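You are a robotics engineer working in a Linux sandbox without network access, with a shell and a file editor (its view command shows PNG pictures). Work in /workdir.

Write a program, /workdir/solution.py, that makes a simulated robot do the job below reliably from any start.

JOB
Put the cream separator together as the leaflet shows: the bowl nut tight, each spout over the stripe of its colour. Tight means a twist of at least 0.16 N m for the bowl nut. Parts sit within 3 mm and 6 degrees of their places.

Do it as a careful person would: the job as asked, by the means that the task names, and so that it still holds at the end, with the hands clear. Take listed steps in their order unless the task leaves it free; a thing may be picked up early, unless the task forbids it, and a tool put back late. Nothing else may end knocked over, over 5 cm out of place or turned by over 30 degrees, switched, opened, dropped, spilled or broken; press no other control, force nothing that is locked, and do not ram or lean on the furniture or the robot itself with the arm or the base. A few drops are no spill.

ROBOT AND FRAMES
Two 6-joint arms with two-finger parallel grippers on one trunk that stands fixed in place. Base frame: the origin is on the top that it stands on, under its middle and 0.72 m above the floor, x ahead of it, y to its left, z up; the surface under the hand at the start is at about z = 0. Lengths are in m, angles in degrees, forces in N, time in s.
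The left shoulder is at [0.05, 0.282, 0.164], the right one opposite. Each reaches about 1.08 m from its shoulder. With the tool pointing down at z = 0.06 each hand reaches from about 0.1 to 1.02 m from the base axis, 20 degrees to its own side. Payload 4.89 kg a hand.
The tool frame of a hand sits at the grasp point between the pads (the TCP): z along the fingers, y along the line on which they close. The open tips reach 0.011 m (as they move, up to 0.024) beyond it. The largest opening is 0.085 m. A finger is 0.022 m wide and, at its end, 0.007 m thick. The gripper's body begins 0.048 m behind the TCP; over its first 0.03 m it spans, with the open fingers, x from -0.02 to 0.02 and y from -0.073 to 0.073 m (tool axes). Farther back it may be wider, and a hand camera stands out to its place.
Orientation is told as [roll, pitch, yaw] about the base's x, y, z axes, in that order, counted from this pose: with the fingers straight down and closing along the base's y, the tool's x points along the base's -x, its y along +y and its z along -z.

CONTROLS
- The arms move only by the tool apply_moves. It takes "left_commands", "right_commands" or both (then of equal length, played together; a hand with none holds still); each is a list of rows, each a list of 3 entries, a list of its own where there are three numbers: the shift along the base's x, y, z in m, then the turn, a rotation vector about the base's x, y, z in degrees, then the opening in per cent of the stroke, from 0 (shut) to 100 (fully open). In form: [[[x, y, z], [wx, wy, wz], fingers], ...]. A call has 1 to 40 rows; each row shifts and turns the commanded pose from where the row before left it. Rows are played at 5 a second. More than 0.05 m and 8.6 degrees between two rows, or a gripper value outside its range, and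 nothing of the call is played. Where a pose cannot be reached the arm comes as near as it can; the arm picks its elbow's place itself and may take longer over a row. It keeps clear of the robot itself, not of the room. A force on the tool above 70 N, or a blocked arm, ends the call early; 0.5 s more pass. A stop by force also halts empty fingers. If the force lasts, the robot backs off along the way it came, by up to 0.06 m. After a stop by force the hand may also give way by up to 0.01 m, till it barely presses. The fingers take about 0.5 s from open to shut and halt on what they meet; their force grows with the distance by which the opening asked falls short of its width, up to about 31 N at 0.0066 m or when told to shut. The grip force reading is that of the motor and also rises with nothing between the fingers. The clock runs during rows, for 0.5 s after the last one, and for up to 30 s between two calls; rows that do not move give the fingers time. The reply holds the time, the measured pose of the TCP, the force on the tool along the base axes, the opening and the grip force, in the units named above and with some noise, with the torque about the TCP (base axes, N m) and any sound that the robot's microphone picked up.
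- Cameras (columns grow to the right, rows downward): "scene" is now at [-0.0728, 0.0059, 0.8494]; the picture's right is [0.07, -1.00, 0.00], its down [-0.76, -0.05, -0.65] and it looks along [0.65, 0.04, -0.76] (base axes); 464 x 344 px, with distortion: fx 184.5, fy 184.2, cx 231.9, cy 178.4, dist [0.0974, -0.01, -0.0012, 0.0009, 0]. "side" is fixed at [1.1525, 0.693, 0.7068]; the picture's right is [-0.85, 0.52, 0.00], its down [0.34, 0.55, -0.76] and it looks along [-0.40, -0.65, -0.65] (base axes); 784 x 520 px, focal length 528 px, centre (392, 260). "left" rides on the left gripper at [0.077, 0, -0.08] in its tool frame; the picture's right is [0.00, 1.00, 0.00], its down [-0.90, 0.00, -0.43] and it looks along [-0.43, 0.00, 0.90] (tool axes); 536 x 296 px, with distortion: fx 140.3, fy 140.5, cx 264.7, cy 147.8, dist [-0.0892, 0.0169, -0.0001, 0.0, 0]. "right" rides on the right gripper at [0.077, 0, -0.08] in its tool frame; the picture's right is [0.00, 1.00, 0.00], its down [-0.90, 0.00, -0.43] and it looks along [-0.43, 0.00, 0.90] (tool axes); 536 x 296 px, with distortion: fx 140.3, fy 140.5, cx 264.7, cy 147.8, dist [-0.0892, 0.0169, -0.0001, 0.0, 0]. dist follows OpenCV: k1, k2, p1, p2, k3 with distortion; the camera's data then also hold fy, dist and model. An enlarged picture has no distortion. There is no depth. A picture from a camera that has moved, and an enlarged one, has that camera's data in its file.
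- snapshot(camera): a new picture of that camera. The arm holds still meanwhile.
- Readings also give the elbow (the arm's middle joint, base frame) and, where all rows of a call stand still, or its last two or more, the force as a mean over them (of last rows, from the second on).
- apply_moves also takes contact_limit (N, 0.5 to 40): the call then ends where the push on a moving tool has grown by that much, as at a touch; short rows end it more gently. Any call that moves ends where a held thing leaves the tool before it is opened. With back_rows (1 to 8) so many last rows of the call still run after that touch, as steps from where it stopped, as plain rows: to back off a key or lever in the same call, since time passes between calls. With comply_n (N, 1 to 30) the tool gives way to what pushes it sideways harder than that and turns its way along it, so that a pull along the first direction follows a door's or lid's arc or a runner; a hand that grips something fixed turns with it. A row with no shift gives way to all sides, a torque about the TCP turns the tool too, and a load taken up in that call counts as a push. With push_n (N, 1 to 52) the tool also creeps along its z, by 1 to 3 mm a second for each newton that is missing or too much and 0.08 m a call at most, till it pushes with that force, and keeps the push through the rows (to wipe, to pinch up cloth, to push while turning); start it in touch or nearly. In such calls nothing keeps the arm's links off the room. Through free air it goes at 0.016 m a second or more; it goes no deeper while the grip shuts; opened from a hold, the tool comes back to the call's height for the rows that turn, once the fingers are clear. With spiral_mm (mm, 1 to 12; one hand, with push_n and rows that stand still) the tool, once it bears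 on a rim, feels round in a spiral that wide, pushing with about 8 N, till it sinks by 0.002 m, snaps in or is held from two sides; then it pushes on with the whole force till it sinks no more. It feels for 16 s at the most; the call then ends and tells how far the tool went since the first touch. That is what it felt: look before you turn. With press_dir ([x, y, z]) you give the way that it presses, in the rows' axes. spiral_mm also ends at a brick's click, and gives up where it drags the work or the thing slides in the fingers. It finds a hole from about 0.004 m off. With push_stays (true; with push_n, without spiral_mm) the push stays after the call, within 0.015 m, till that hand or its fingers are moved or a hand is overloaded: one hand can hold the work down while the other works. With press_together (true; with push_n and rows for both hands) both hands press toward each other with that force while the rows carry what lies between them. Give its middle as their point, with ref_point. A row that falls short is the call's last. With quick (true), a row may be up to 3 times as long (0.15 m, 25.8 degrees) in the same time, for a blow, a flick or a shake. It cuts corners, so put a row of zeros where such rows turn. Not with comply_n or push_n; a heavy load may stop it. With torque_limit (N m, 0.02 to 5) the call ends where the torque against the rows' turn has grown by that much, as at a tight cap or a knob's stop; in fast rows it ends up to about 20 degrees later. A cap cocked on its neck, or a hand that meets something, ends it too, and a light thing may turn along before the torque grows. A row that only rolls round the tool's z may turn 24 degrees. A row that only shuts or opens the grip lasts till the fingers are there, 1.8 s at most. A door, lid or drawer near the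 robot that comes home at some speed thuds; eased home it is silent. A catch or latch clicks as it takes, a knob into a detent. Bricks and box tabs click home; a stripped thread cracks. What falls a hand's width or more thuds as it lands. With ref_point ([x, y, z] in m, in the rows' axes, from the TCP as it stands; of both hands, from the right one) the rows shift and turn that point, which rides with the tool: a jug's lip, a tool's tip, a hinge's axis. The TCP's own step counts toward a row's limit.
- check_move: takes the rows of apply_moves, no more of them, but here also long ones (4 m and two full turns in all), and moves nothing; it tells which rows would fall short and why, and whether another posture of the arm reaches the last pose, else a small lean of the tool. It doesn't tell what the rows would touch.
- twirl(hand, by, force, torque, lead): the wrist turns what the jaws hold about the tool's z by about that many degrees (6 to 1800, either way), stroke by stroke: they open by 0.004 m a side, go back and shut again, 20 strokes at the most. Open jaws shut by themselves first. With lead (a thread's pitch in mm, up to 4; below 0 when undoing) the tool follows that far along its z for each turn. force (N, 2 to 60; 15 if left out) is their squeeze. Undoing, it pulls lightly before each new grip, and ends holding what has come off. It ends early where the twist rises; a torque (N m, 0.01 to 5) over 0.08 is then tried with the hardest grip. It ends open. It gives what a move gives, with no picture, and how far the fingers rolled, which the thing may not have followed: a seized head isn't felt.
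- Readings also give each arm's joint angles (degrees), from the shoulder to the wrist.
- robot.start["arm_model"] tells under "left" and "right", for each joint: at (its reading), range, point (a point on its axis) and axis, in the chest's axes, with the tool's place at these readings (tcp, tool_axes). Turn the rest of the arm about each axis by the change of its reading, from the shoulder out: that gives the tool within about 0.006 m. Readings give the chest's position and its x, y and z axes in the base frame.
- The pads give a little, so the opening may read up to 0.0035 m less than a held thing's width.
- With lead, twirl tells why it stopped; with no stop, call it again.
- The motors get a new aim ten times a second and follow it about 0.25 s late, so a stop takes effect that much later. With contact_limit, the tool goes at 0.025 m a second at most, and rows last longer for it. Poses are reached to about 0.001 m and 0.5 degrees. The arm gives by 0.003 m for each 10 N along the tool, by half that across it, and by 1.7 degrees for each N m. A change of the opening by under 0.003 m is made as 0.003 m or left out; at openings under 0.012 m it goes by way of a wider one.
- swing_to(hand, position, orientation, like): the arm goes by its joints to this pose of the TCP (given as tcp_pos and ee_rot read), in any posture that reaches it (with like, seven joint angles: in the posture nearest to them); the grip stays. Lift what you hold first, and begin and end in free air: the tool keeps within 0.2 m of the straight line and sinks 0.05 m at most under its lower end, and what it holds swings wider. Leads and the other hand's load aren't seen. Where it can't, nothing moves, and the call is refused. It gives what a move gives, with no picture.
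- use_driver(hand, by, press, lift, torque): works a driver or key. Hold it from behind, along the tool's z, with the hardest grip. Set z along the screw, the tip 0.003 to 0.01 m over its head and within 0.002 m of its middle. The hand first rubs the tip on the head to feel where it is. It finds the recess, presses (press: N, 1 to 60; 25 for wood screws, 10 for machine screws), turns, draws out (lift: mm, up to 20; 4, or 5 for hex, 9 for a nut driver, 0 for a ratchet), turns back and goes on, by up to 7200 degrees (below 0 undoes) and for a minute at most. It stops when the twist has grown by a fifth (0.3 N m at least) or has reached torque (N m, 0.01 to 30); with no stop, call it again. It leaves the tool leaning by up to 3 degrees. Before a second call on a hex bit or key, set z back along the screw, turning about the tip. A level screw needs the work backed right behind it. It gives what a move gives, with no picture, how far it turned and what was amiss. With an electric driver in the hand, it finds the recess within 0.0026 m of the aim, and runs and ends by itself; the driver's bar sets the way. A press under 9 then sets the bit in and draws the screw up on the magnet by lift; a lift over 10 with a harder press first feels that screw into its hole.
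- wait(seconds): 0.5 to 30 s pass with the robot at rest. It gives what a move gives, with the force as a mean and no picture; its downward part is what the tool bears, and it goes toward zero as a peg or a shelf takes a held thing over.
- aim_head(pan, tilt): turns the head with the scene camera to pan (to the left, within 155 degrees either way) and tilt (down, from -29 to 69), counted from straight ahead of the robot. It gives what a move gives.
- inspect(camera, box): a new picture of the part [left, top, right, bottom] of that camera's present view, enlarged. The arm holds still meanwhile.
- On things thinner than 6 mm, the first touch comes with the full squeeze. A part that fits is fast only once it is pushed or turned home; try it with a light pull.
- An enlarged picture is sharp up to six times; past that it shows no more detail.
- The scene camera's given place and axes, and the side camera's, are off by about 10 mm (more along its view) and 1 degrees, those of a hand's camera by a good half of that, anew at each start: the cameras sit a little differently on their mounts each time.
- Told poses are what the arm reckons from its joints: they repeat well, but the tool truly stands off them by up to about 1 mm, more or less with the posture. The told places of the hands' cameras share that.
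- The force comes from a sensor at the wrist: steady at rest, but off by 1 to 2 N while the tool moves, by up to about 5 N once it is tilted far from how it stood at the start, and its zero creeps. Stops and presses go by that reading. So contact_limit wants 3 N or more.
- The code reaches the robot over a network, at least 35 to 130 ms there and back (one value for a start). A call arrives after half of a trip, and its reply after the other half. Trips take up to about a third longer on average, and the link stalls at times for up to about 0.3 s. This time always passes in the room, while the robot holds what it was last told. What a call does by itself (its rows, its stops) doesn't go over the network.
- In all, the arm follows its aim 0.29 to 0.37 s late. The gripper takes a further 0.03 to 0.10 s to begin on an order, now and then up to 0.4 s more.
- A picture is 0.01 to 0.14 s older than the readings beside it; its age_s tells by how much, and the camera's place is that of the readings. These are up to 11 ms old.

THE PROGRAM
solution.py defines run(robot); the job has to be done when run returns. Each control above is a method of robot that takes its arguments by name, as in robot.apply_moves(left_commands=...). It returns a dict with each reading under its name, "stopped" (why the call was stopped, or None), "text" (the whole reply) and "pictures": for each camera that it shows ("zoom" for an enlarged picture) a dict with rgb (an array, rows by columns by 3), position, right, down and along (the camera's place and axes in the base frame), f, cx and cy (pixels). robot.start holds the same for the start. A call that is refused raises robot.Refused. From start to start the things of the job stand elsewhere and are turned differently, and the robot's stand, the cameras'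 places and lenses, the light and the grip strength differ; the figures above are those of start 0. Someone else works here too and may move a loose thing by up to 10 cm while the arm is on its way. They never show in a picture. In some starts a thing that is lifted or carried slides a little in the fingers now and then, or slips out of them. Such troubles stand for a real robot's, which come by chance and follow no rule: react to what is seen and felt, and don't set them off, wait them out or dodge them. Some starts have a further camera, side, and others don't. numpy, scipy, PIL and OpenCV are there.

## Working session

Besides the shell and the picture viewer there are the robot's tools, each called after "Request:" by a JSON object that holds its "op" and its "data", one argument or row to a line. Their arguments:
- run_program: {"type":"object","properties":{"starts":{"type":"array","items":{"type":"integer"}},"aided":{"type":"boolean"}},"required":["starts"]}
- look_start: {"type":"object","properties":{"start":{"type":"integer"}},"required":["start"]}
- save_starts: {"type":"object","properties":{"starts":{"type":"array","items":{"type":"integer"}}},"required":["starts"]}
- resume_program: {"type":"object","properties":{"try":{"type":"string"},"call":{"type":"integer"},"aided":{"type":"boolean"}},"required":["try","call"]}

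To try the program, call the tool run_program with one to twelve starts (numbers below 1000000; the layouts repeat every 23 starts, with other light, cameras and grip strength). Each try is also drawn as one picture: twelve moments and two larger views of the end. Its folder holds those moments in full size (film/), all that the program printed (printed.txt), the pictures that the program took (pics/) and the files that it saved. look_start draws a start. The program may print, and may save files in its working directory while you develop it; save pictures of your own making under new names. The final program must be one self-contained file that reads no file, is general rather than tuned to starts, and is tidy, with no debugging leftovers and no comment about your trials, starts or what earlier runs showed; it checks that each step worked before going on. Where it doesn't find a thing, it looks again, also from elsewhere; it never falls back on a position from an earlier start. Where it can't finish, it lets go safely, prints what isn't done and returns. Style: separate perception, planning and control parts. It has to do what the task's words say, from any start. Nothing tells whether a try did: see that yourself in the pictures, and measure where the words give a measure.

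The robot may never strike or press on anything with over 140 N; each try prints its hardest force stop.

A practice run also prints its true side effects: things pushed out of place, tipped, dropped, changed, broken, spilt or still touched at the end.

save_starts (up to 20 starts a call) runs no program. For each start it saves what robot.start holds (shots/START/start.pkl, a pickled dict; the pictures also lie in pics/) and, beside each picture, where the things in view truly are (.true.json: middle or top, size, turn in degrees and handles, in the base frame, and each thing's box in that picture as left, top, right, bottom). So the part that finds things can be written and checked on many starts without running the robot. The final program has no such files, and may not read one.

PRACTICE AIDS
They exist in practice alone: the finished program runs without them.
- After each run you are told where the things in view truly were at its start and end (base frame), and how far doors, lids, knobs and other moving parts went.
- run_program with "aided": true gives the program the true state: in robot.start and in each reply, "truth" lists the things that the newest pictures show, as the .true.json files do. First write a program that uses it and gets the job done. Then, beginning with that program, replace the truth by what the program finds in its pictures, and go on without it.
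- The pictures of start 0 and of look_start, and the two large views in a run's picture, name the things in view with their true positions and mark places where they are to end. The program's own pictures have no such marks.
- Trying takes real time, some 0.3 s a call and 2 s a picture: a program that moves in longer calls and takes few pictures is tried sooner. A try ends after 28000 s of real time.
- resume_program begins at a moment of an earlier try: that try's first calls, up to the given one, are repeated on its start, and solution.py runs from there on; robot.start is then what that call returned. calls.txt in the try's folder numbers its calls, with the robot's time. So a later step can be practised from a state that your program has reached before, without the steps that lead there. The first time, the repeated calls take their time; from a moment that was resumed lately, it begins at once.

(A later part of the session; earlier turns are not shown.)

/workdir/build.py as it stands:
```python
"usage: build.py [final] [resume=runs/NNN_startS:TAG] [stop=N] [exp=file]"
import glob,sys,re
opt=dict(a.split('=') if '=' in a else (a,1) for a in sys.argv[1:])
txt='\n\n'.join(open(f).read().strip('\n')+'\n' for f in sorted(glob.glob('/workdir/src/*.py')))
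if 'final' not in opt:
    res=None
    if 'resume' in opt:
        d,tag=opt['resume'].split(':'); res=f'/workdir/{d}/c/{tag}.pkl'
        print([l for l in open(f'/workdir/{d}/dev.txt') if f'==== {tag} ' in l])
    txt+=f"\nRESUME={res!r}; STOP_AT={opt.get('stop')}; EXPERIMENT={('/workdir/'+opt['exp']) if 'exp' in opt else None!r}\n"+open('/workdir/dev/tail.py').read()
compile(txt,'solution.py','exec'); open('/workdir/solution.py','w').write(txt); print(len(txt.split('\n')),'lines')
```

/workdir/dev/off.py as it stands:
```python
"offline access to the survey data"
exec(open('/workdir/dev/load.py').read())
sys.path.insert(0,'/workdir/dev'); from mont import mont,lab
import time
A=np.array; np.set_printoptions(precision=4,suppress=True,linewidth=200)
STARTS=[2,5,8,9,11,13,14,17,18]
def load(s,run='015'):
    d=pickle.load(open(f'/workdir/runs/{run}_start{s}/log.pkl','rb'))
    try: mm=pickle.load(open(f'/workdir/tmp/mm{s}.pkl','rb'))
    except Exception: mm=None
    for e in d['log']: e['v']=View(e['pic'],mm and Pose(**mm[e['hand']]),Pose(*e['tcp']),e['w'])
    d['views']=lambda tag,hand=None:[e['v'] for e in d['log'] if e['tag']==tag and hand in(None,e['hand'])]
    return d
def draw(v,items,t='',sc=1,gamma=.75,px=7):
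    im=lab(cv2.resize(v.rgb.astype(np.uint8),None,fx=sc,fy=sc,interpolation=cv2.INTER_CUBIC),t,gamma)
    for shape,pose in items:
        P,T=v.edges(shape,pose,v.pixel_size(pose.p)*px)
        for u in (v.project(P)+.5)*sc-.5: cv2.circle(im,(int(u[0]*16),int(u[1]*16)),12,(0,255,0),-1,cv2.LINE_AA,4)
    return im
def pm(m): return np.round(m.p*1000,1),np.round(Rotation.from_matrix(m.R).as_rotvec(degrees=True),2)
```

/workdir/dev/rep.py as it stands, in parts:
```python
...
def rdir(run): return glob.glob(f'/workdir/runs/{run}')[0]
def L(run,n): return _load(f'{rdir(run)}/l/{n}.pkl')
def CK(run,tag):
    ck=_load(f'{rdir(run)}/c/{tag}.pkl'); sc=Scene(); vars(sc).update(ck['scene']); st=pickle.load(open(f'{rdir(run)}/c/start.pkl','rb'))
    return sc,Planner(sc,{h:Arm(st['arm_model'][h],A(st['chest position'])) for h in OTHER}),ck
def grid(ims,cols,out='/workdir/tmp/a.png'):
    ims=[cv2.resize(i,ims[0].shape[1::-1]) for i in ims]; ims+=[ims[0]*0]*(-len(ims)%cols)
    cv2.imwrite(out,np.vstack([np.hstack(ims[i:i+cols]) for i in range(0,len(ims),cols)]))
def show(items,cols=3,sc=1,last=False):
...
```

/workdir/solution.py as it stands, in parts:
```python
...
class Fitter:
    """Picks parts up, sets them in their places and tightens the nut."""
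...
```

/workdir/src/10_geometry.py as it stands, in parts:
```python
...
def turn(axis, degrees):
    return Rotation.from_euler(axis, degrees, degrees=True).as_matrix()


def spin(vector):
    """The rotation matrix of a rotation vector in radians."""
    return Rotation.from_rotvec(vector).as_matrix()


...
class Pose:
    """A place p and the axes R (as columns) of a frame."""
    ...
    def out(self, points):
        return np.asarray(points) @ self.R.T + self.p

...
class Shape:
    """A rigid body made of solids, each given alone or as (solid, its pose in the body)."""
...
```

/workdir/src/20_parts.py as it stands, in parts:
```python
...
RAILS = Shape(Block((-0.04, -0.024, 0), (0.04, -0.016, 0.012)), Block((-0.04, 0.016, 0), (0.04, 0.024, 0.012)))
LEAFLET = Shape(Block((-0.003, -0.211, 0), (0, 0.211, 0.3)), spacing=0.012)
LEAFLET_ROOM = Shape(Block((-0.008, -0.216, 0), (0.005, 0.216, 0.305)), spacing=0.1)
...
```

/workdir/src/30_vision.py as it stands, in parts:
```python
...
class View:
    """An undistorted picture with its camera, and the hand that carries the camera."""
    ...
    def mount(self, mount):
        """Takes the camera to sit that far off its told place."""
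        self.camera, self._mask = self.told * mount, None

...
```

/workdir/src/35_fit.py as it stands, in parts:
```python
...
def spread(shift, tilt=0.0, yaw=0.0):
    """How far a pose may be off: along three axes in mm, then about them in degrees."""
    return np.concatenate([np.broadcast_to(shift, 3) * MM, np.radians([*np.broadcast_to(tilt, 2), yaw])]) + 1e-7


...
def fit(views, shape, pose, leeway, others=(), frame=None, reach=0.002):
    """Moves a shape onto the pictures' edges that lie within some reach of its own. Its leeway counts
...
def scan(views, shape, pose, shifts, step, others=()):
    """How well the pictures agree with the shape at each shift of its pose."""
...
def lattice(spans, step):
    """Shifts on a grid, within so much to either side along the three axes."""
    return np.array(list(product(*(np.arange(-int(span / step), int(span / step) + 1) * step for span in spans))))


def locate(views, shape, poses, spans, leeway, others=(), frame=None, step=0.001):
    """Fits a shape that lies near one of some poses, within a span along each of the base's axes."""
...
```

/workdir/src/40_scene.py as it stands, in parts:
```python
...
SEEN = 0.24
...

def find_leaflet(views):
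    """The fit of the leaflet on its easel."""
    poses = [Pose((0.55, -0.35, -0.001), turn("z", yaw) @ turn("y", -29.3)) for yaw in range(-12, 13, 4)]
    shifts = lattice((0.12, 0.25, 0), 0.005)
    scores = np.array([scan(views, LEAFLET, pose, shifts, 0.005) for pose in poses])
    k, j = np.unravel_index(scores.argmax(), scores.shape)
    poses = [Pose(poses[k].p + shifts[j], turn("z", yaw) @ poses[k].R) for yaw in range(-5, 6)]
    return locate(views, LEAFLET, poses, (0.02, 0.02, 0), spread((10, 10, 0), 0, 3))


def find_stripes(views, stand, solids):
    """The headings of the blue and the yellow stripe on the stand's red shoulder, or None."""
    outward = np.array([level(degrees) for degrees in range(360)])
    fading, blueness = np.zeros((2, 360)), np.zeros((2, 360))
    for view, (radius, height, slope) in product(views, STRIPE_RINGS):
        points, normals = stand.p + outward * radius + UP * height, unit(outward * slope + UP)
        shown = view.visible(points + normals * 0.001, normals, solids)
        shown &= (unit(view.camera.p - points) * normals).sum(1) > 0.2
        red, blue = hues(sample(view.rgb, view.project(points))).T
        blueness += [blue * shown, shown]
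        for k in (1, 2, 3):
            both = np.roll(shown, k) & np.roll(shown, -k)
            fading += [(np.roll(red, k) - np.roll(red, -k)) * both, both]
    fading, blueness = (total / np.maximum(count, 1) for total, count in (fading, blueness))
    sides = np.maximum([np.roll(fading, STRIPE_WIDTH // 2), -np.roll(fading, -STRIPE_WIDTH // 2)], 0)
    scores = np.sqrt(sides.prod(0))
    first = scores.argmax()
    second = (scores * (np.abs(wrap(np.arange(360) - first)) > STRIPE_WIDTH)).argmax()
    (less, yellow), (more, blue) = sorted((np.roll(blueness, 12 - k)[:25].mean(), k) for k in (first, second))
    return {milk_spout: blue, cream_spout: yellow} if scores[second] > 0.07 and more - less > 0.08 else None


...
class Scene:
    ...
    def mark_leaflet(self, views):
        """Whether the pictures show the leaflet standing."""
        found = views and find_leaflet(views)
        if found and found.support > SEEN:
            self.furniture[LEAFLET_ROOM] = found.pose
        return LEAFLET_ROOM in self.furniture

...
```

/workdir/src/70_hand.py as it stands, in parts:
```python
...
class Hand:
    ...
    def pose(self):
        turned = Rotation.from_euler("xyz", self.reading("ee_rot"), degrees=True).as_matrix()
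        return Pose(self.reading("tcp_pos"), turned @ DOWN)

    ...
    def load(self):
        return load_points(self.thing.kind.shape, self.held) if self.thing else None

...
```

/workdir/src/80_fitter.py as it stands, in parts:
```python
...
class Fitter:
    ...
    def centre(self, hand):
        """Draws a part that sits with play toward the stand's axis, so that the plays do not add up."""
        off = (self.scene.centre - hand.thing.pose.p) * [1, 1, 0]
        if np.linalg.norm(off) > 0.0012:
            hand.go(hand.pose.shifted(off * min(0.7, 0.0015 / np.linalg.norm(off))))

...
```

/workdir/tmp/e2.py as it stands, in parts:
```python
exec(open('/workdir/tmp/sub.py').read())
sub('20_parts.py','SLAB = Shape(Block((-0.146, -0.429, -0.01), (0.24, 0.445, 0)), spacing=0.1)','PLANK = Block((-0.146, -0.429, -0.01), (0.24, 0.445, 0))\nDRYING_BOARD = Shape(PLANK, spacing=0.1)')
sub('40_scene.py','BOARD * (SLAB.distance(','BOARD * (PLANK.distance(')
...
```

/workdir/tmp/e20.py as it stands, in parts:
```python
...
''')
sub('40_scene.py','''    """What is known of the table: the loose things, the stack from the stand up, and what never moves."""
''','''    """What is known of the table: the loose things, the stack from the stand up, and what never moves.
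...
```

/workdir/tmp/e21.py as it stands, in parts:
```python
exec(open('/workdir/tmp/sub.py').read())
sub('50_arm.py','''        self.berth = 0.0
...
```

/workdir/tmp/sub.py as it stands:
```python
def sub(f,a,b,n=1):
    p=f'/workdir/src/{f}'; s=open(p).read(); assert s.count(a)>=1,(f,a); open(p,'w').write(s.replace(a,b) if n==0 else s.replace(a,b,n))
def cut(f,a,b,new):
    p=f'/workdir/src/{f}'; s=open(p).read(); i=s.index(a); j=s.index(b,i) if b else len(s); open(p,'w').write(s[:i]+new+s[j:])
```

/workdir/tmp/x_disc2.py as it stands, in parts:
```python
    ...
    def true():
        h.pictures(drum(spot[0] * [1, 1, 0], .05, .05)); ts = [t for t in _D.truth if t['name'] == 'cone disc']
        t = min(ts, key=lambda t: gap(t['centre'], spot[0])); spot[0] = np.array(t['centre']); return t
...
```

```bash
cd /workdir; head -40 runs/023_start35/dev.txt | cut -c1-200; cat > tmp/g4.py <<'E'
exec(open('/workdir/dev/rep.py').read())
def V(run,n):
    pic,tool,w=pickle.load(open(f'{rdir(run)}/v/{n}.pkl','rb')); return View(pic,None,tool,w)
if sys.argv[0].endswith('g4.py'):
    ims=[lab(V('023_start35',n).rgb.astype(np.uint8),str(n),.75) for n in (3,4,5,6,7,8,9,10,11)]
    grid(ims,3)
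E
python3 tmp/g4.py
```

```text
   1    1.7     l 5 (552.3,98.5,389.8) [ 0. -0.  0.] w85.1 F[-0.8, -0.4, 0.1] Mz0.0 
   2    3.8     r 7 (496.4,-371.1,390.3) [-0.1  0.1  0.1] w85.1 F[-0.7, 0.4, 0.2] Mz-0.02 
   3    5.9     l 7 (449.9,319.9,429.3) [ 0.  -0.  -0.1] w85.1 F[-0.2, -0.1, 0.0] Mz0.01 
   4    9.4     r 14 (340.4,-150.1,379.8) [-100.    12.1    0.2] w85.1 F[-0.2, 0.2, 0.9] Mz-0.02 
   6   11.7     r 7 (360.1,-199.5,359.7) [-59.7  -0.1  -0.2] w85.1 F[-1.1, 1.2, 1.1] Mz0.0 
   8   18.8     r 30 (621.2,-281.3,380.3) [164.7  14.9   0.2] w85.1 F[-0.6, 0.7, 0.8] Mz0.03 
   9   18.8   L1 find_leaflet LEAFLET s0.33 n250 d(-2.8,21.2,0.0) a0.4 tilt29.3
  10   24.2     r 22 (640.5,-300.4,340.2) [0.2 5.2 0. ] w85.1 F[-0.6, 0.5, 1.4] Mz-0.01 
  13   26.3     r 6 (839.4,-299.8,300.1) [ 0.2 19.6  0. ] w85.1 F[-1.8, 0.0, 1.0] Mz-0.01 
  15   28.6     r 8 (640.2,-119.2,340.4) [-0.3  5.3  0. ] w85.1 F[0.3, -0.4, 0.6] Mz0.01 
  18   30.7     r 6 (840.9,-120.4,299.4) [ 0.  19.7 -0.3] w85.1 F[-1.0, 0.4, 1.0] Mz-0.02 
  20   33.7     r 11 (449.0,-290.6,430.3) [0.1 0.2 0.2] w85.1 F[0.2, 0.5, 0.6] Mz-0.01 
  21   36.2     l 9 (639.9,60.0,340.1) [0.2 5.1 0.1] w85.1 F[0.2, -0.5, 0.3] Mz0.0 
  24   38.3     l 6 (839.9,60.3,299.7) [-0.1 19.9 -0.1] w85.1 F[0.2, -0.3, 0.3] Mz0.0 
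  26   40.9     l 9 (639.6,329.9,340.4) [ 0.1  5.2 -0.2] w85.1 F[0.0, -0.7, 0.3] Mz-0.03 
  29   43.0     l 6 (840.5,329.4,299.5) [ 0.1 20.   0.2] w85.1 F[-0.1, -0.7, 0.7] Mz0.0 
  31   49.5     l 12 (675.3,-107.5,261.3) [-31.3   0.1  -0.1] w85.1 F[0.5, -0.9, 0.1] Mz0.01 
  33   53.5     l 16 (641.3,-118.9,163.7) [-151.2   -0.     0. ] w85.1 F[-0.1, -0.5, 0.4] Mz0.01 
  35   57.7     l 17 (698.5,-122.2,154.0) [-31.   -0.2   0.1] w85.1 F[0.0, 0.0, 0.0] Mz-0.01 
  37   61.7     l 16 (670.0,-71.3,164.5) [88.7 -0.1 -0. ] w85.1 F[-0.1, 0.2, 0.1] Mz-0.01 
  39   63.9     l 7 (661.2,-94.2,242.2) [1.291e+02 0.000e+00 1.000e-01] w85.1 F[0.1, -0.1, 0.1] Mz-0.02 
  40   63.9 calibrate left 5 views (-8.0,0.4,1.4) base (670.8,-110.7,10.0) [0.7s]
  41   68.8     l 18 (450.0,321.1,429.0) [ 0.1  0.3 -0.4] w85.1 F[-0.2, -0.9, 0.1] Mz-0.01 
  42   71.4     r 9 (677.9,-107.6,261.2) [15.3 -0.1  0. ] w85.1 F[-0.4, 0.9, 0.8] Mz0.0 
  44   75.3     r 16 (662.1,-142.5,164.9) [-104.2    0.3   -0. ] w85.1 F[-0.5, 1.2, 0.3] Mz0.01 
  46   79.3     r 16 (706.0,-101.0,154.7) [15.6  0.  -0.1] w85.1 F[-0.8, 0.6, 0.5] Mz0.0 
  48   83.3     r 16 (647.5,-87.1,165.1) [ 1.356e+02 -3.000e-01  1.000e-01] w85.1 F[0.4, 0.9, 0.8] Mz0.01 
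  50   85.3     r 6 (658.3,-110.8,241.8) [ 1.755e+02  1.000e-01 -1.000e-01] w85.1 F[-0.2, 1.0, 0.2] Mz-0.02 
  51   85.3 calibrate right 5 views (0.5,3.5,5.7) base (671.6,-111.4,10.0) [0.7s]
  51   85.3   L2 find_leaflet LEAFLET s0.32 n247 d(-2.0,22.0,0.0) a0.1 tilt29.3
  51   85.3   L3 mark_board DRYING_BOARD s0.50 n1965 d(-1.6,1.1,-0.0) a0.0 tilt0.0
  51   85.3 take_stock stripes [np.int64(269), np.int64(90)] missing ['bowl foot', 'rubber ring'] furniture (-368.3,-97.2,-10.0) (-53.6,-321.6,-11.0) stopper (546.4,112.3,19.0)85 [49.9s]
  51   85.3 ==== 0 fitting the bowl foot
  52  120.7     r 23 (640.9,-249.3,340.3) [-0.2  4.9  0.1] w85.1 F[-1.2, 0.6, 0.4] Mz-0.01 
  55  122.8     r 6 (839.6,-250.0,299.9) [-0.1 20.   0.1] w85.1 F[-1.5, 0.5, 0.8] Mz-0.04 
  57  125.2     r 8 (640.4,-69.9,340.2) [0.2 5.4 0. ] w85.1 F[-0.1, 0.1, 1.0] Mz-0.01 
  60  127.3     r 6 (839.9,-69.9,299.7) [-0.1 19.9 -0.2] w85.1 F[-0.6, 0.7, 1.5] Mz-0.04 
  62  130.6     r 12 (450.2,-289.9,429.8) [ 0. -0.  0.] w85.1 F[-0.5, 1.1, 0.5] Mz-0.01 
  63  132.9     l 8 (639.9,109.5,340.2) [0.1 4.6 0.4] w85.1 F[0.1, 0.2, 0.1] Mz0.0 
  66  135.0     l 6 (840.3,111.0,300.0) [-0.2 20.1 -0.1] w85.1 F[0.5, -0.4, 0.3] Mz-0.02 
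```

View /workdir/tmp/a.png

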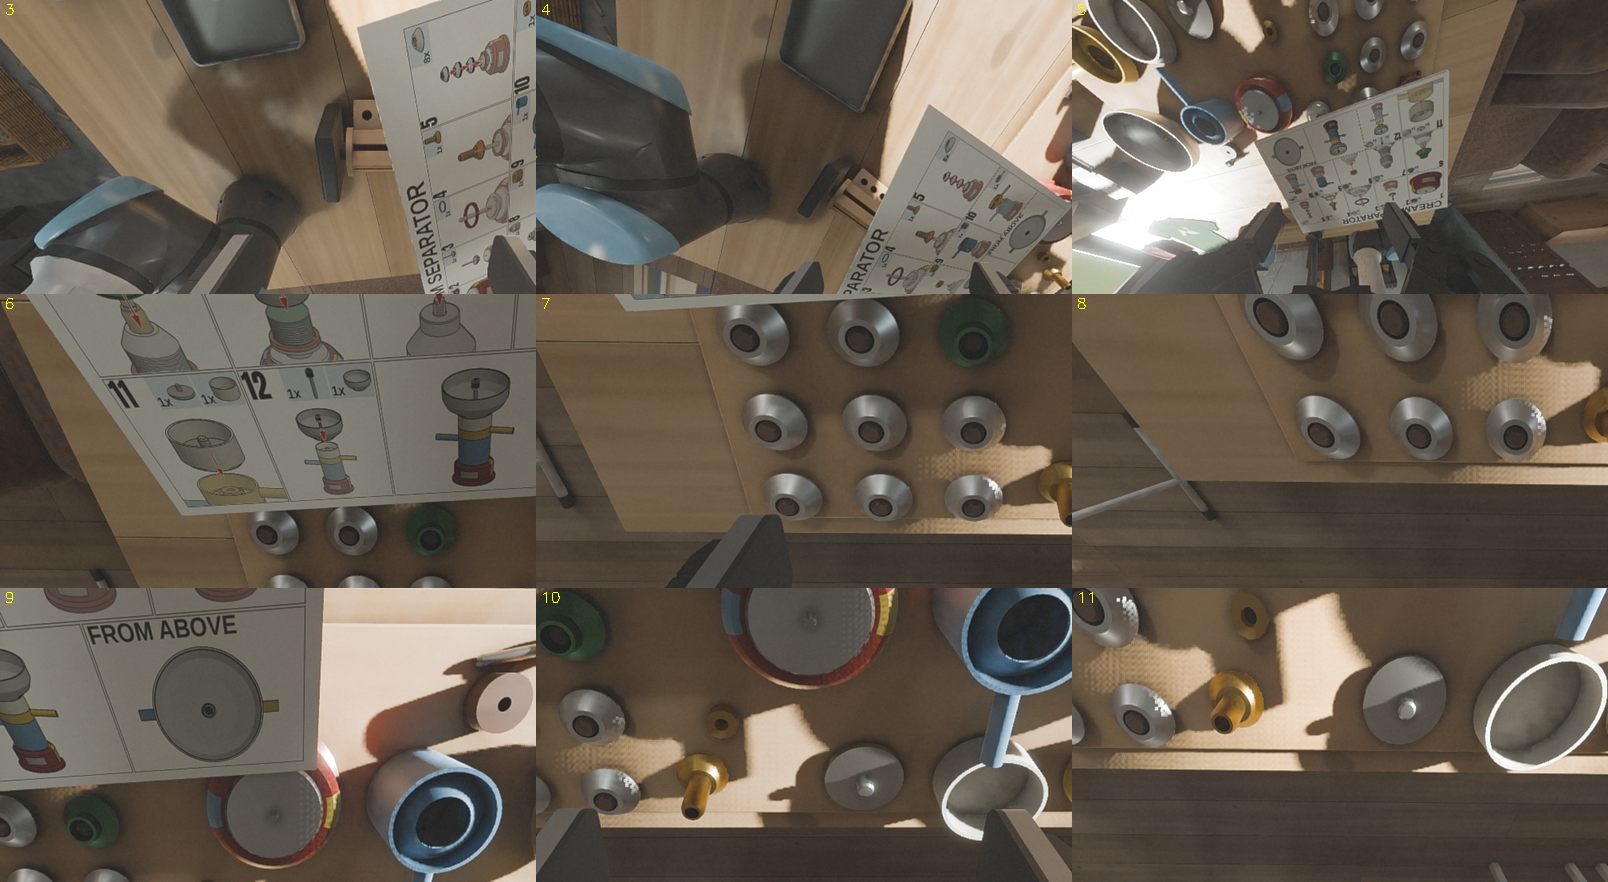

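```bash
cd /workdir; cat > tmp/g5.py <<'E'
exec(open('/workdir/tmp/g4.py').read())
sc,pl,ck=CK('023_start35',0)
mR,mL=ck['hands']['right'][0],ck['hands']['left'][0]
vs=[V('023_start35',n) for n in (3,4,5,6,7,9)]
for v in vs: v.mount(mR)
v=vs[2]
uv=np.array([[1255-1072,136],[1449-1072,70],[1447-1072,207],[1301-1072,233]],float)
obj=np.array([[0,.211,0],[0,-.211,0],[0,-.211,.3],[0,.211,.3]])
K=np.array([[v.f,0,v.centre[0]],[0,v.f,v.centre[1]],[0,0,1]])
ok,r,t=cv2.solvePnP(obj,uv,K,None,flags=cv2.SOLVEPNP_IPPE)
P=v.camera*Pose(t.ravel(),spin(r.ravel())); print(P.p,Rotation.from_matrix(P.R).as_euler('ZYX',degrees=True))
f=fit(vs,LEAFLET,P,spread(20,5,5),reach=.01); P=f.pose; print(f.support,P.p,Rotation.from_matrix(P.R).as_euler('ZYX',degrees=True)); print(P.out(obj))
for t in sc.loose: print(t.kind.name,t.pose.p)
print(sc.stack[0].pose.p)
pickle.dump((P.p,P.R),open('/workdir/tmp/leaf12.pkl','wb'))
a=cv2.imread('/workdir/shots/12/pics/000_side.png')[30:290,300:640]; b=cv2.imread('/workdir/shots/11/pics/000_side.png')[30:290,300:640]
c=cv2.imread('/workdir/shots/12/pics/000_scene.png')[150:280,220:390]; d=cv2.imread('/workdir/shots/11/pics/000_scene.png')[180:310,200:370]
grid([cv2.resize(x,(850,650),interpolation=cv2.INTER_CUBIC) for x in (a,b,c,d)],2)
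E
python3 tmp/g5.py; python3 - <<'E'
import json
for s in (12,):
  for cam in ('scene','side','left','right'):
    t=json.load(open(f'/workdir/shots/{s}/pics/000_{cam}.true.json'))
    for x in (t if isinstance(t,list) else t.get('things',t)):
        if not any(k in x['name'] for k in ('disc','foot','hood','ring','cone','spout','tank','distr','stopper')): print(s,cam,x)
E
```

```text
[ 0.6376 -0.3022  0.1148] [ -1.0037 -66.7966   2.9157]
0.669883613397661 [ 0.6379 -0.2925  0.127 ] [  4.0356 -70.0405  -0.3414]
[[ 0.6242 -0.0819  0.1265]
 [ 0.6516 -0.503   0.1274]
 [ 0.3702 -0.5211  0.2298]
 [ 0.3428 -0.1     0.2289]]
cone disc [ 0.7865 -0.3964  0.0208]
cone disc [ 0.8719 -0.3965  0.0205]
cone disc [ 0.701  -0.396   0.0212]
cone disc [ 0.7865 -0.3062  0.0211]
cone disc [ 0.8718 -0.3063  0.0211]
cone disc [ 0.8717 -0.4866  0.0206]
cone disc [ 0.7864 -0.4864  0.0206]
green top cone [ 0.7012 -0.3061  0.0213]
cone disc [ 0.7008 -0.486   0.021 ]
distributor [ 0.8594 -0.2156  0.0101]
milk tank [0.6701 0.2342 0.0087]
blue spout [0.6765 0.0392 0.0087]
stopper's holder [0.5862 0.095  0.0079]
bowl nut [ 0.7938 -0.1898  0.009 ]
float chamber [0.8586 0.0635 0.0099]
yellow spout [0.8504 0.1941 0.0096]
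float [ 0.8568 -0.0538  0.0083]
bowl hood [0.7676 0.5641 0.0099]
stopper [0.5552 0.0719 0.0153]
[ 0.6716 -0.1114  0.01  ]
```

View /workdir/tmp/a.png

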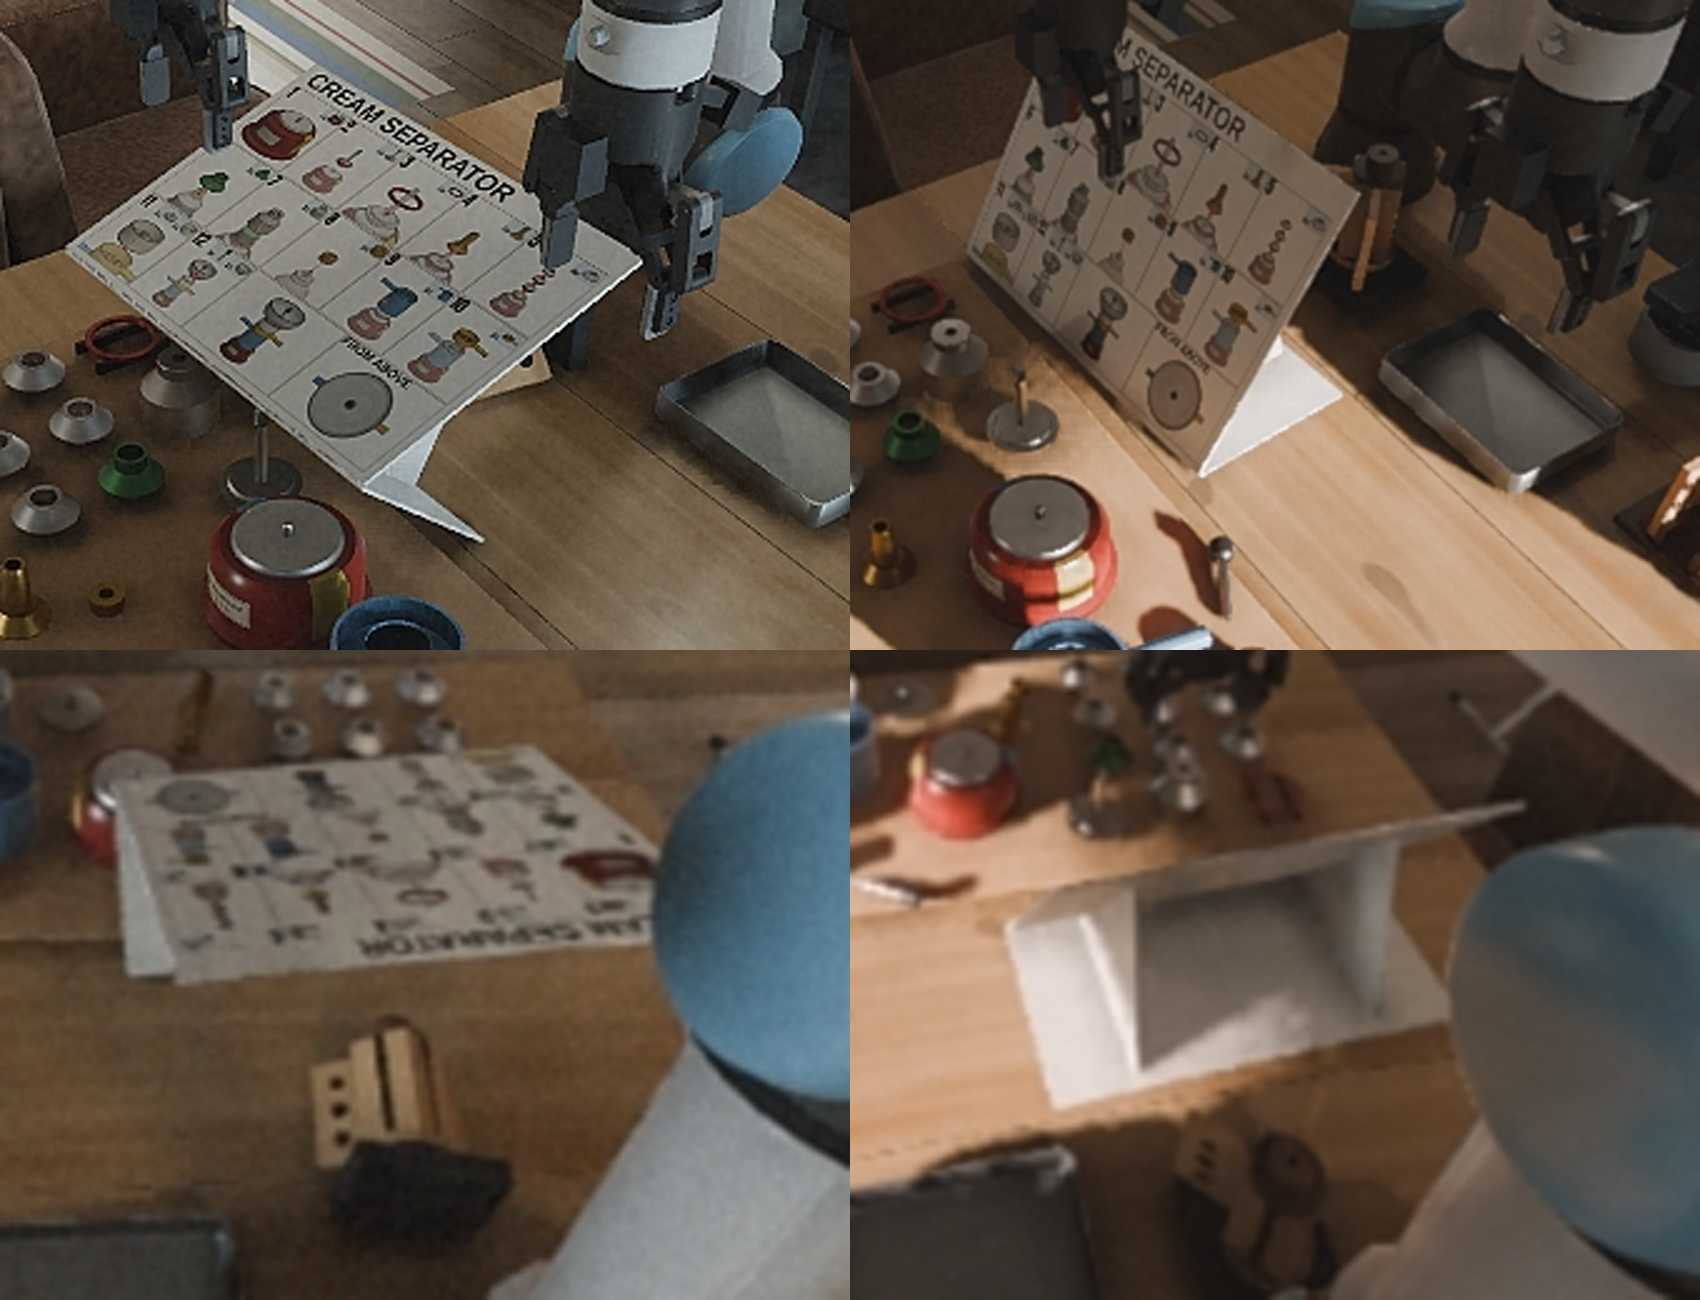

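```bash
cd /workdir; for d in runs/02[03457]_*; do grep -h "find_leaflet" $d/dev.txt 2>/dev/null | grep -oE "s0\.[0-9]+" | tr '\n' '/'; echo -n ' '; done; echo
```

```text
s0.53/s0.56/ s0.55/s0.68/ s0.70/s0.75/ s0.50/s0.54/ s0.70/s0.68/ s0.87/s0.75/ s0.60/s0.60/ s0.50/s0.63/ s0.81/s0.66/ s0.60/s0.65/ s0.67/s0.64/ s0.55/s0.66/ s0.33/s0.32/ s0.67/s0.60/ s0.69/s0.70/ s0.52/s0.60/ s0.61/s0.75/ s0.68/s0.77/ s0.47/s0.64/ s0.77/s0.67/ s0.71/s0.62/ s0.67/s0.69/ s0.68/s0.60/ s0.69/s0.70/ s0.55/s0.65/ s0.66/s0.72/ s0.50/s0.65/ s0.54/s0.68/ s0.68/s0.78/ s0.58/s0.61/ s0.51/s0.65/ s0.47/s0.66/ s0.76/s0.67/ s0.66/s0.69/ s0.48/s0.62/ s0.63/s0.72/ s0.51/s0.66/ s0.55/s0.69/ s0.53/s0.63/ s0.67/s0.70/ s0.68/s0.69/ s0.62/s0.70/ s0.45/s0.66/  s0.75/s0.68/ s0.62/s0.73/ s0.52/s0.58/ s0.46/s0.69/ s0.79/s0.64/ s0.39/s0.58/ s0.49/s0.67/ s0.49/s0.73/ s0.53/s0.60/ 
```

```bash
cd /workdir; cat > tmp/g6.py <<'E'
exec(open('/workdir/dev/rep.py').read())
out=[]
for d in sorted(glob.glob('/workdir/runs/02[03457]_*')):
    run=d.split('/')[-1]
    try: who,views,shape,poses,a,k,f=L(run,1)
    except Exception as e: continue
    if who!='find_leaflet': continue
    g=fit(views,LEAFLET,f.pose,spread(10,1.5,2),reach=.008)
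    out.append((round(g.support,2),round(f.support,2),run[2:],g.count))
print(sorted(out)[:14])
E
python3 tmp/g6.py
```

```text
[(np.float64(0.34), np.float64(0.33), '3_start35', 250), (np.float64(0.43), np.float64(0.39), '7_start79', 128), (np.float64(0.47), np.float64(0.45), '7_start69', 144), (np.float64(0.47), np.float64(0.46), '7_start77', 131), (np.float64(0.5), np.float64(0.48), '4_start61', 203), (np.float64(0.5), np.float64(0.49), '7_start83', 120), (np.float64(0.52), np.float64(0.51), '5_start49', 137), (np.float64(0.53), np.float64(0.5), '4_start49', 137), (np.float64(0.54), np.float64(0.47), '3_start56', 130), (np.float64(0.54), np.float64(0.47), '4_start56', 130), (np.float64(0.54), np.float64(0.51), '4_start55', 202), (np.float64(0.54), np.float64(0.53), '7_start87', 204), (np.float64(0.55), np.float64(0.5), '0_start34', 148), (np.float64(0.55), np.float64(0.53), '5_start55', 203)]
```

```bash
cd /workdir; cat > tmp/g7.py <<'E'
exec(open('/workdir/dev/rep.py').read())
def find_leaflet2(views,tipped):
    poses = [Pose((0.55, -0.35, 0.195*np.sin(np.radians(tipped))-0.001), turn("z", yaw) @ turn("y", -29.3-tipped)) for yaw in range(-12, 13, 4)]
    shifts = lattice((0.12, 0.25, 0), 0.005)
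    scores = np.array([scan(views, LEAFLET, pose, shifts, 0.005) for pose in poses])
    k, j = np.unravel_index(scores.argmax(), scores.shape)
    poses = [Pose(poses[k].p + shifts[j], turn("z", yaw) @ poses[k].R) for yaw in range(-5, 6)]
    f=locate(views, LEAFLET, poses, (0.02, 0.02, 0), spread((10, 10, 0), 0, 3))
    return fit(views,LEAFLET,f.pose,spread(10,2,2),reach=.01)
for run in ('023_start35','027_start79','027_start69','027_start77','024_start61','023_start56'):
    who,views,shape,poses,a,k,f=L(run,1); t=time.process_time()
    print(run,[(t_,round(float(g.support),2),g.count) for t_ in (0,15,25,35,45,55) for g in [find_leaflet2(views,t_)]],round(time.process_time()-t,1))
show([('023_start35',1),('027_start79',1),('027_start69',1),('027_start77',1)],cols=2,sc=1.5)
E
python3 tmp/g7.py
```

```text
023_start35 [(0, 0.36, 253), (15, 0.48, 181), (25, 0.42, 168), (35, 0.57, 181), (45, 0.77, 180), (55, 0.6, 236)] 1.5
027_start79 [(0, 0.43, 128), (15, 0.49, 144), (25, 0.5, 146), (35, 0.47, 147), (45, 0.5, 198), (55, 0.43, 221)] 1.5
027_start69 [(0, 0.46, 144), (15, 0.54, 150), (25, 0.53, 151), (35, 0.48, 155), (45, 0.53, 212), (55, 0.49, 207)] 1.5
027_start77 [(0, 0.53, 130), (15, 0.57, 144), (25, 0.57, 147), (35, 0.55, 147), (45, 0.53, 193), (55, 0.49, 196)] 1.5
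024_start61 [(0, 0.51, 205), (15, 0.49, 172), (25, 0.39, 170), (35, 0.38, 184), (45, 0.45, 213), (55, 0.38, 189)] 1.5
023_start56 [(0, 0.54, 130), (15, 0.58, 144), (25, 0.56, 147), (35, 0.57, 147), (45, 0.58, 190), (55, 0.43, 187)] 1.4
```

View /workdir/tmp/a.png

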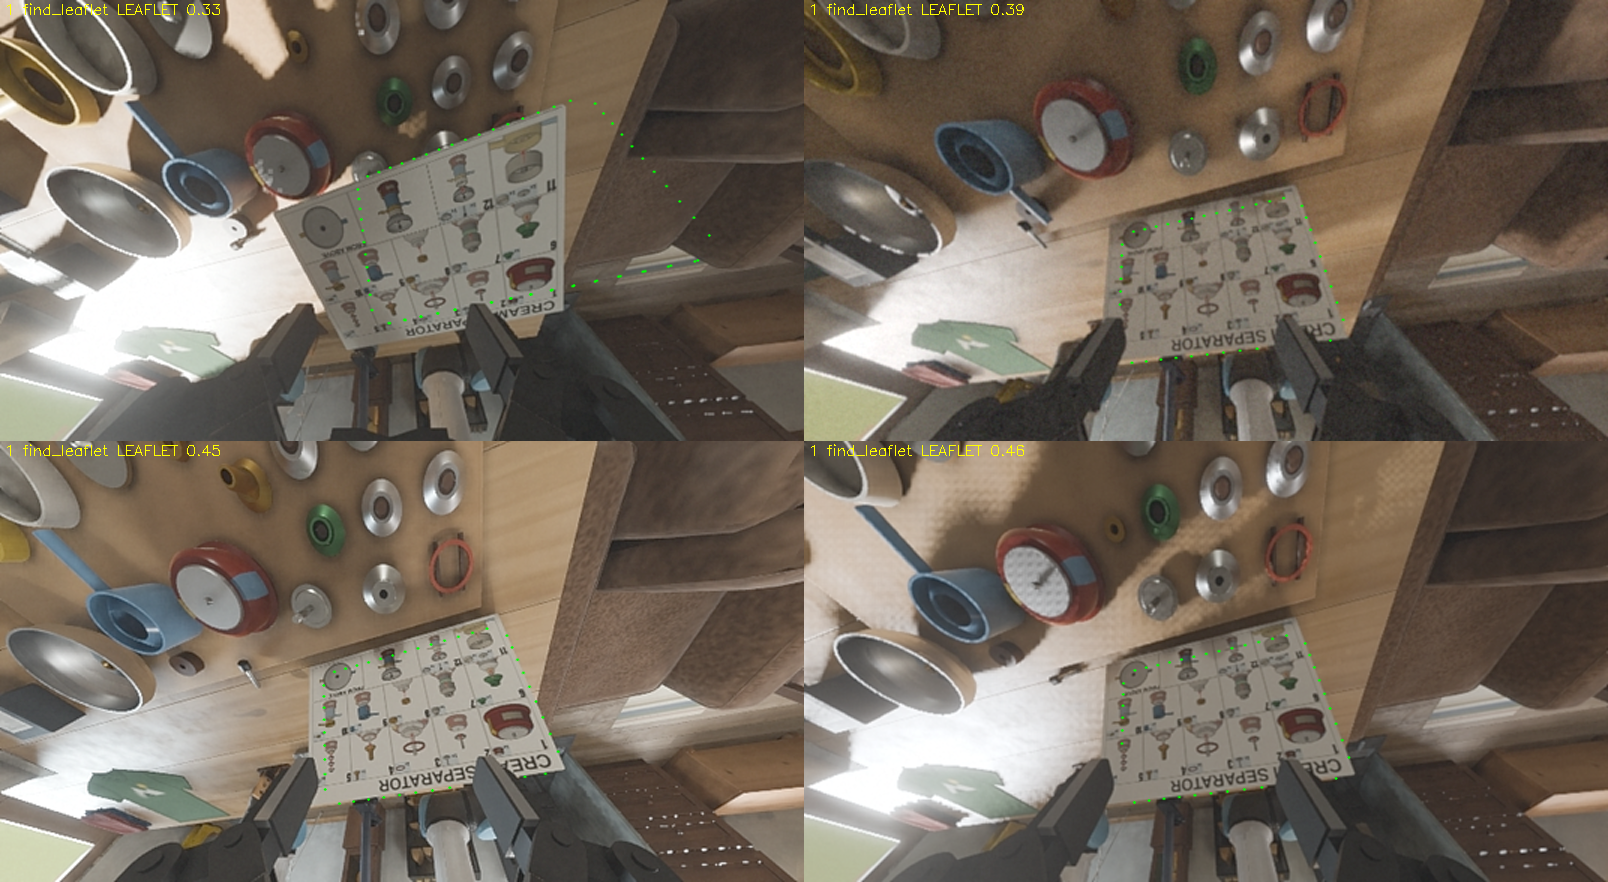

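```bash
cd /workdir; cat > tmp/g8.py <<'E'
exec(open('/workdir/dev/rep.py').read())
R=('027_start79','027_start69','027_start77','024_start61')
for r in R: print(r,[(L(r,n)[0],L(r,n)[-1].pose.p,round(L(r,n)[-1].pose.yaw,1)) for n in (1,2)],CK(r,0)[2]['hands']['right'][0].p)
show([(r,2) for r in R],cols=2,sc=1.5)
E
python3 tmp/g8.py
```

```text
027_start79 [('find_leaflet', array([ 0.5158, -0.2598, -0.001 ]), -1.2), ('find_leaflet', array([ 0.5491, -0.2489, -0.001 ]), -1.8)] [ 0.0001 -0.0019  0.005 ]
027_start69 [('find_leaflet', array([ 0.5216, -0.2799, -0.001 ]), 1.6), ('find_leaflet', array([ 0.5489, -0.2621, -0.001 ]), 1.4)] [-0.0006 -0.0003  0.0084]
027_start77 [('find_leaflet', array([ 0.5188, -0.2681, -0.001 ]), -1.5), ('find_leaflet', array([ 0.5498, -0.2468, -0.001 ]), -0.2)] [ 0.0024 -0.0006  0.0148]
024_start61 [('find_leaflet', array([ 0.5412, -0.4748, -0.001 ]), -4.0), ('find_leaflet', array([ 0.5734, -0.4423, -0.001 ]), -2.9)] [ 0.003  -0.0074  0.0019]
```

View /workdir/tmp/a.png

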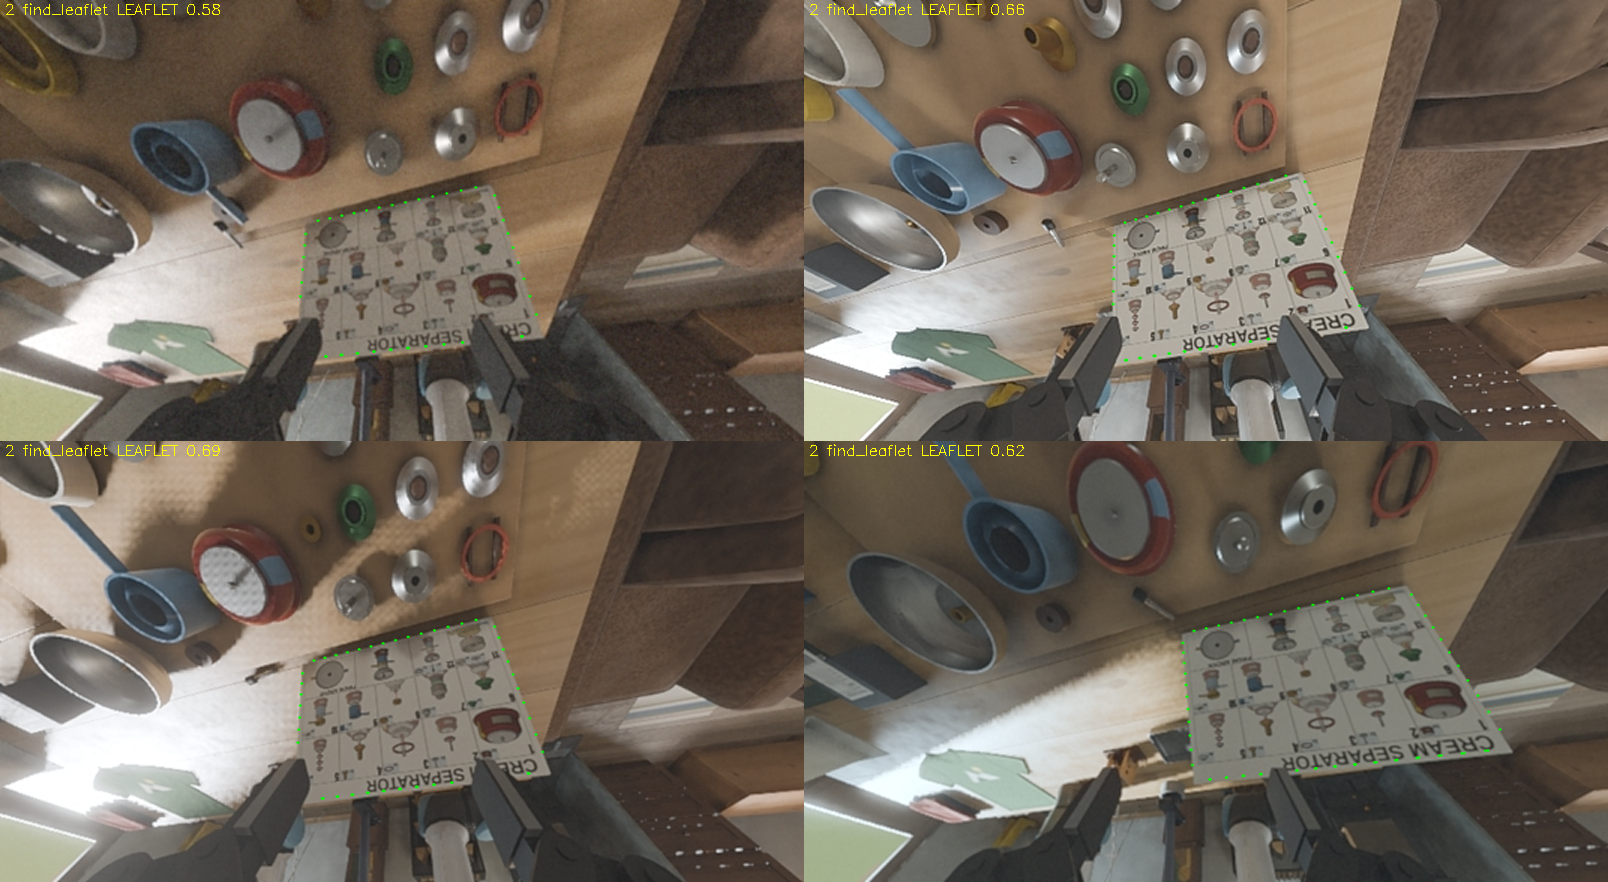

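```bash
cd /workdir; cat > tmp/e22.py <<'E'
exec(open('/workdir/tmp/sub.py').read())
cut('40_scene.py','def find_leaflet(views):','def find_stripes','''def find_leaflet(views, tipped=0):
    """The fit of the leaflet on its easel, which may be tipped back by about some degrees."""
    bottom = (0.55, -0.35, EASEL_DEPTH * np.sin(np.radians(tipped)) - 0.001)
    poses = [Pose(bottom, turn("z", yaw) @ turn("y", -EASEL_LEAN - tipped)) for yaw in range(-12, 13, 4)]
    shifts = lattice((0.12, 0.25, 0), 0.005)
    scores = np.array([scan(views, LEAFLET, pose, shifts, 0.005) for pose in poses])
    k, j = np.unravel_index(scores.argmax(), scores.shape)
    poses = [Pose(poses[k].p + shifts[j], turn("z", yaw) @ poses[k].R) for yaw in range(-5, 6)]
    found = locate(views, LEAFLET, poses, (0.02, 0.02, 0), spread((10, 10, 0), 0, 3))
    return fit(views, LEAFLET, found.pose, spread(10, 2, 2), reach=0.01) if tipped else found


''')
sub('40_scene.py','''        if found and found.support > SEEN:
            self.furniture[LEAFLET_ROOM]''','''        if found and found.support > max(SEEN, find_leaflet(views, 42).support - SEEN):
            self.furniture[LEAFLET_ROOM]''')
sub('20_parts.py','LEAFLET = Shape(','EASEL_LEAN, EASEL_DEPTH = 29.3, 0.195\nLEAFLET = Shape(')
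E
python3 tmp/e22.py; cat > tmp/g9.py <<'E'
exec(open('/workdir/dev/rep.py').read())
out=[]
for d in sorted(glob.glob('/workdir/runs/02[03457]_*')):
    run=d.split('/')[-1]
    try: who,views,shape,poses,a,k,f=L(run,1)
    except Exception as e: continue
    if who!='find_leaflet': continue
    out.append((round(float(find_leaflet(views,42).support-f.support),2),run[2:]))
print(sorted(out)[-8:])
E
python3 tmp/g9.py
```

```text
[(0.07, '7_start80'), (0.09, '4_start49'), (0.09, '4_start61'), (0.09, '7_start69'), (0.1, '3_start56'), (0.1, '7_start77'), (0.12, '4_start56'), (0.41, '3_start35')]
```

```bash
cd /workdir
python3 build.py exp=tmp/x_slip.py stop=9; python3 -m pyflakes solution.py 2>/dev/null | head
```

```text
2504 lines
```

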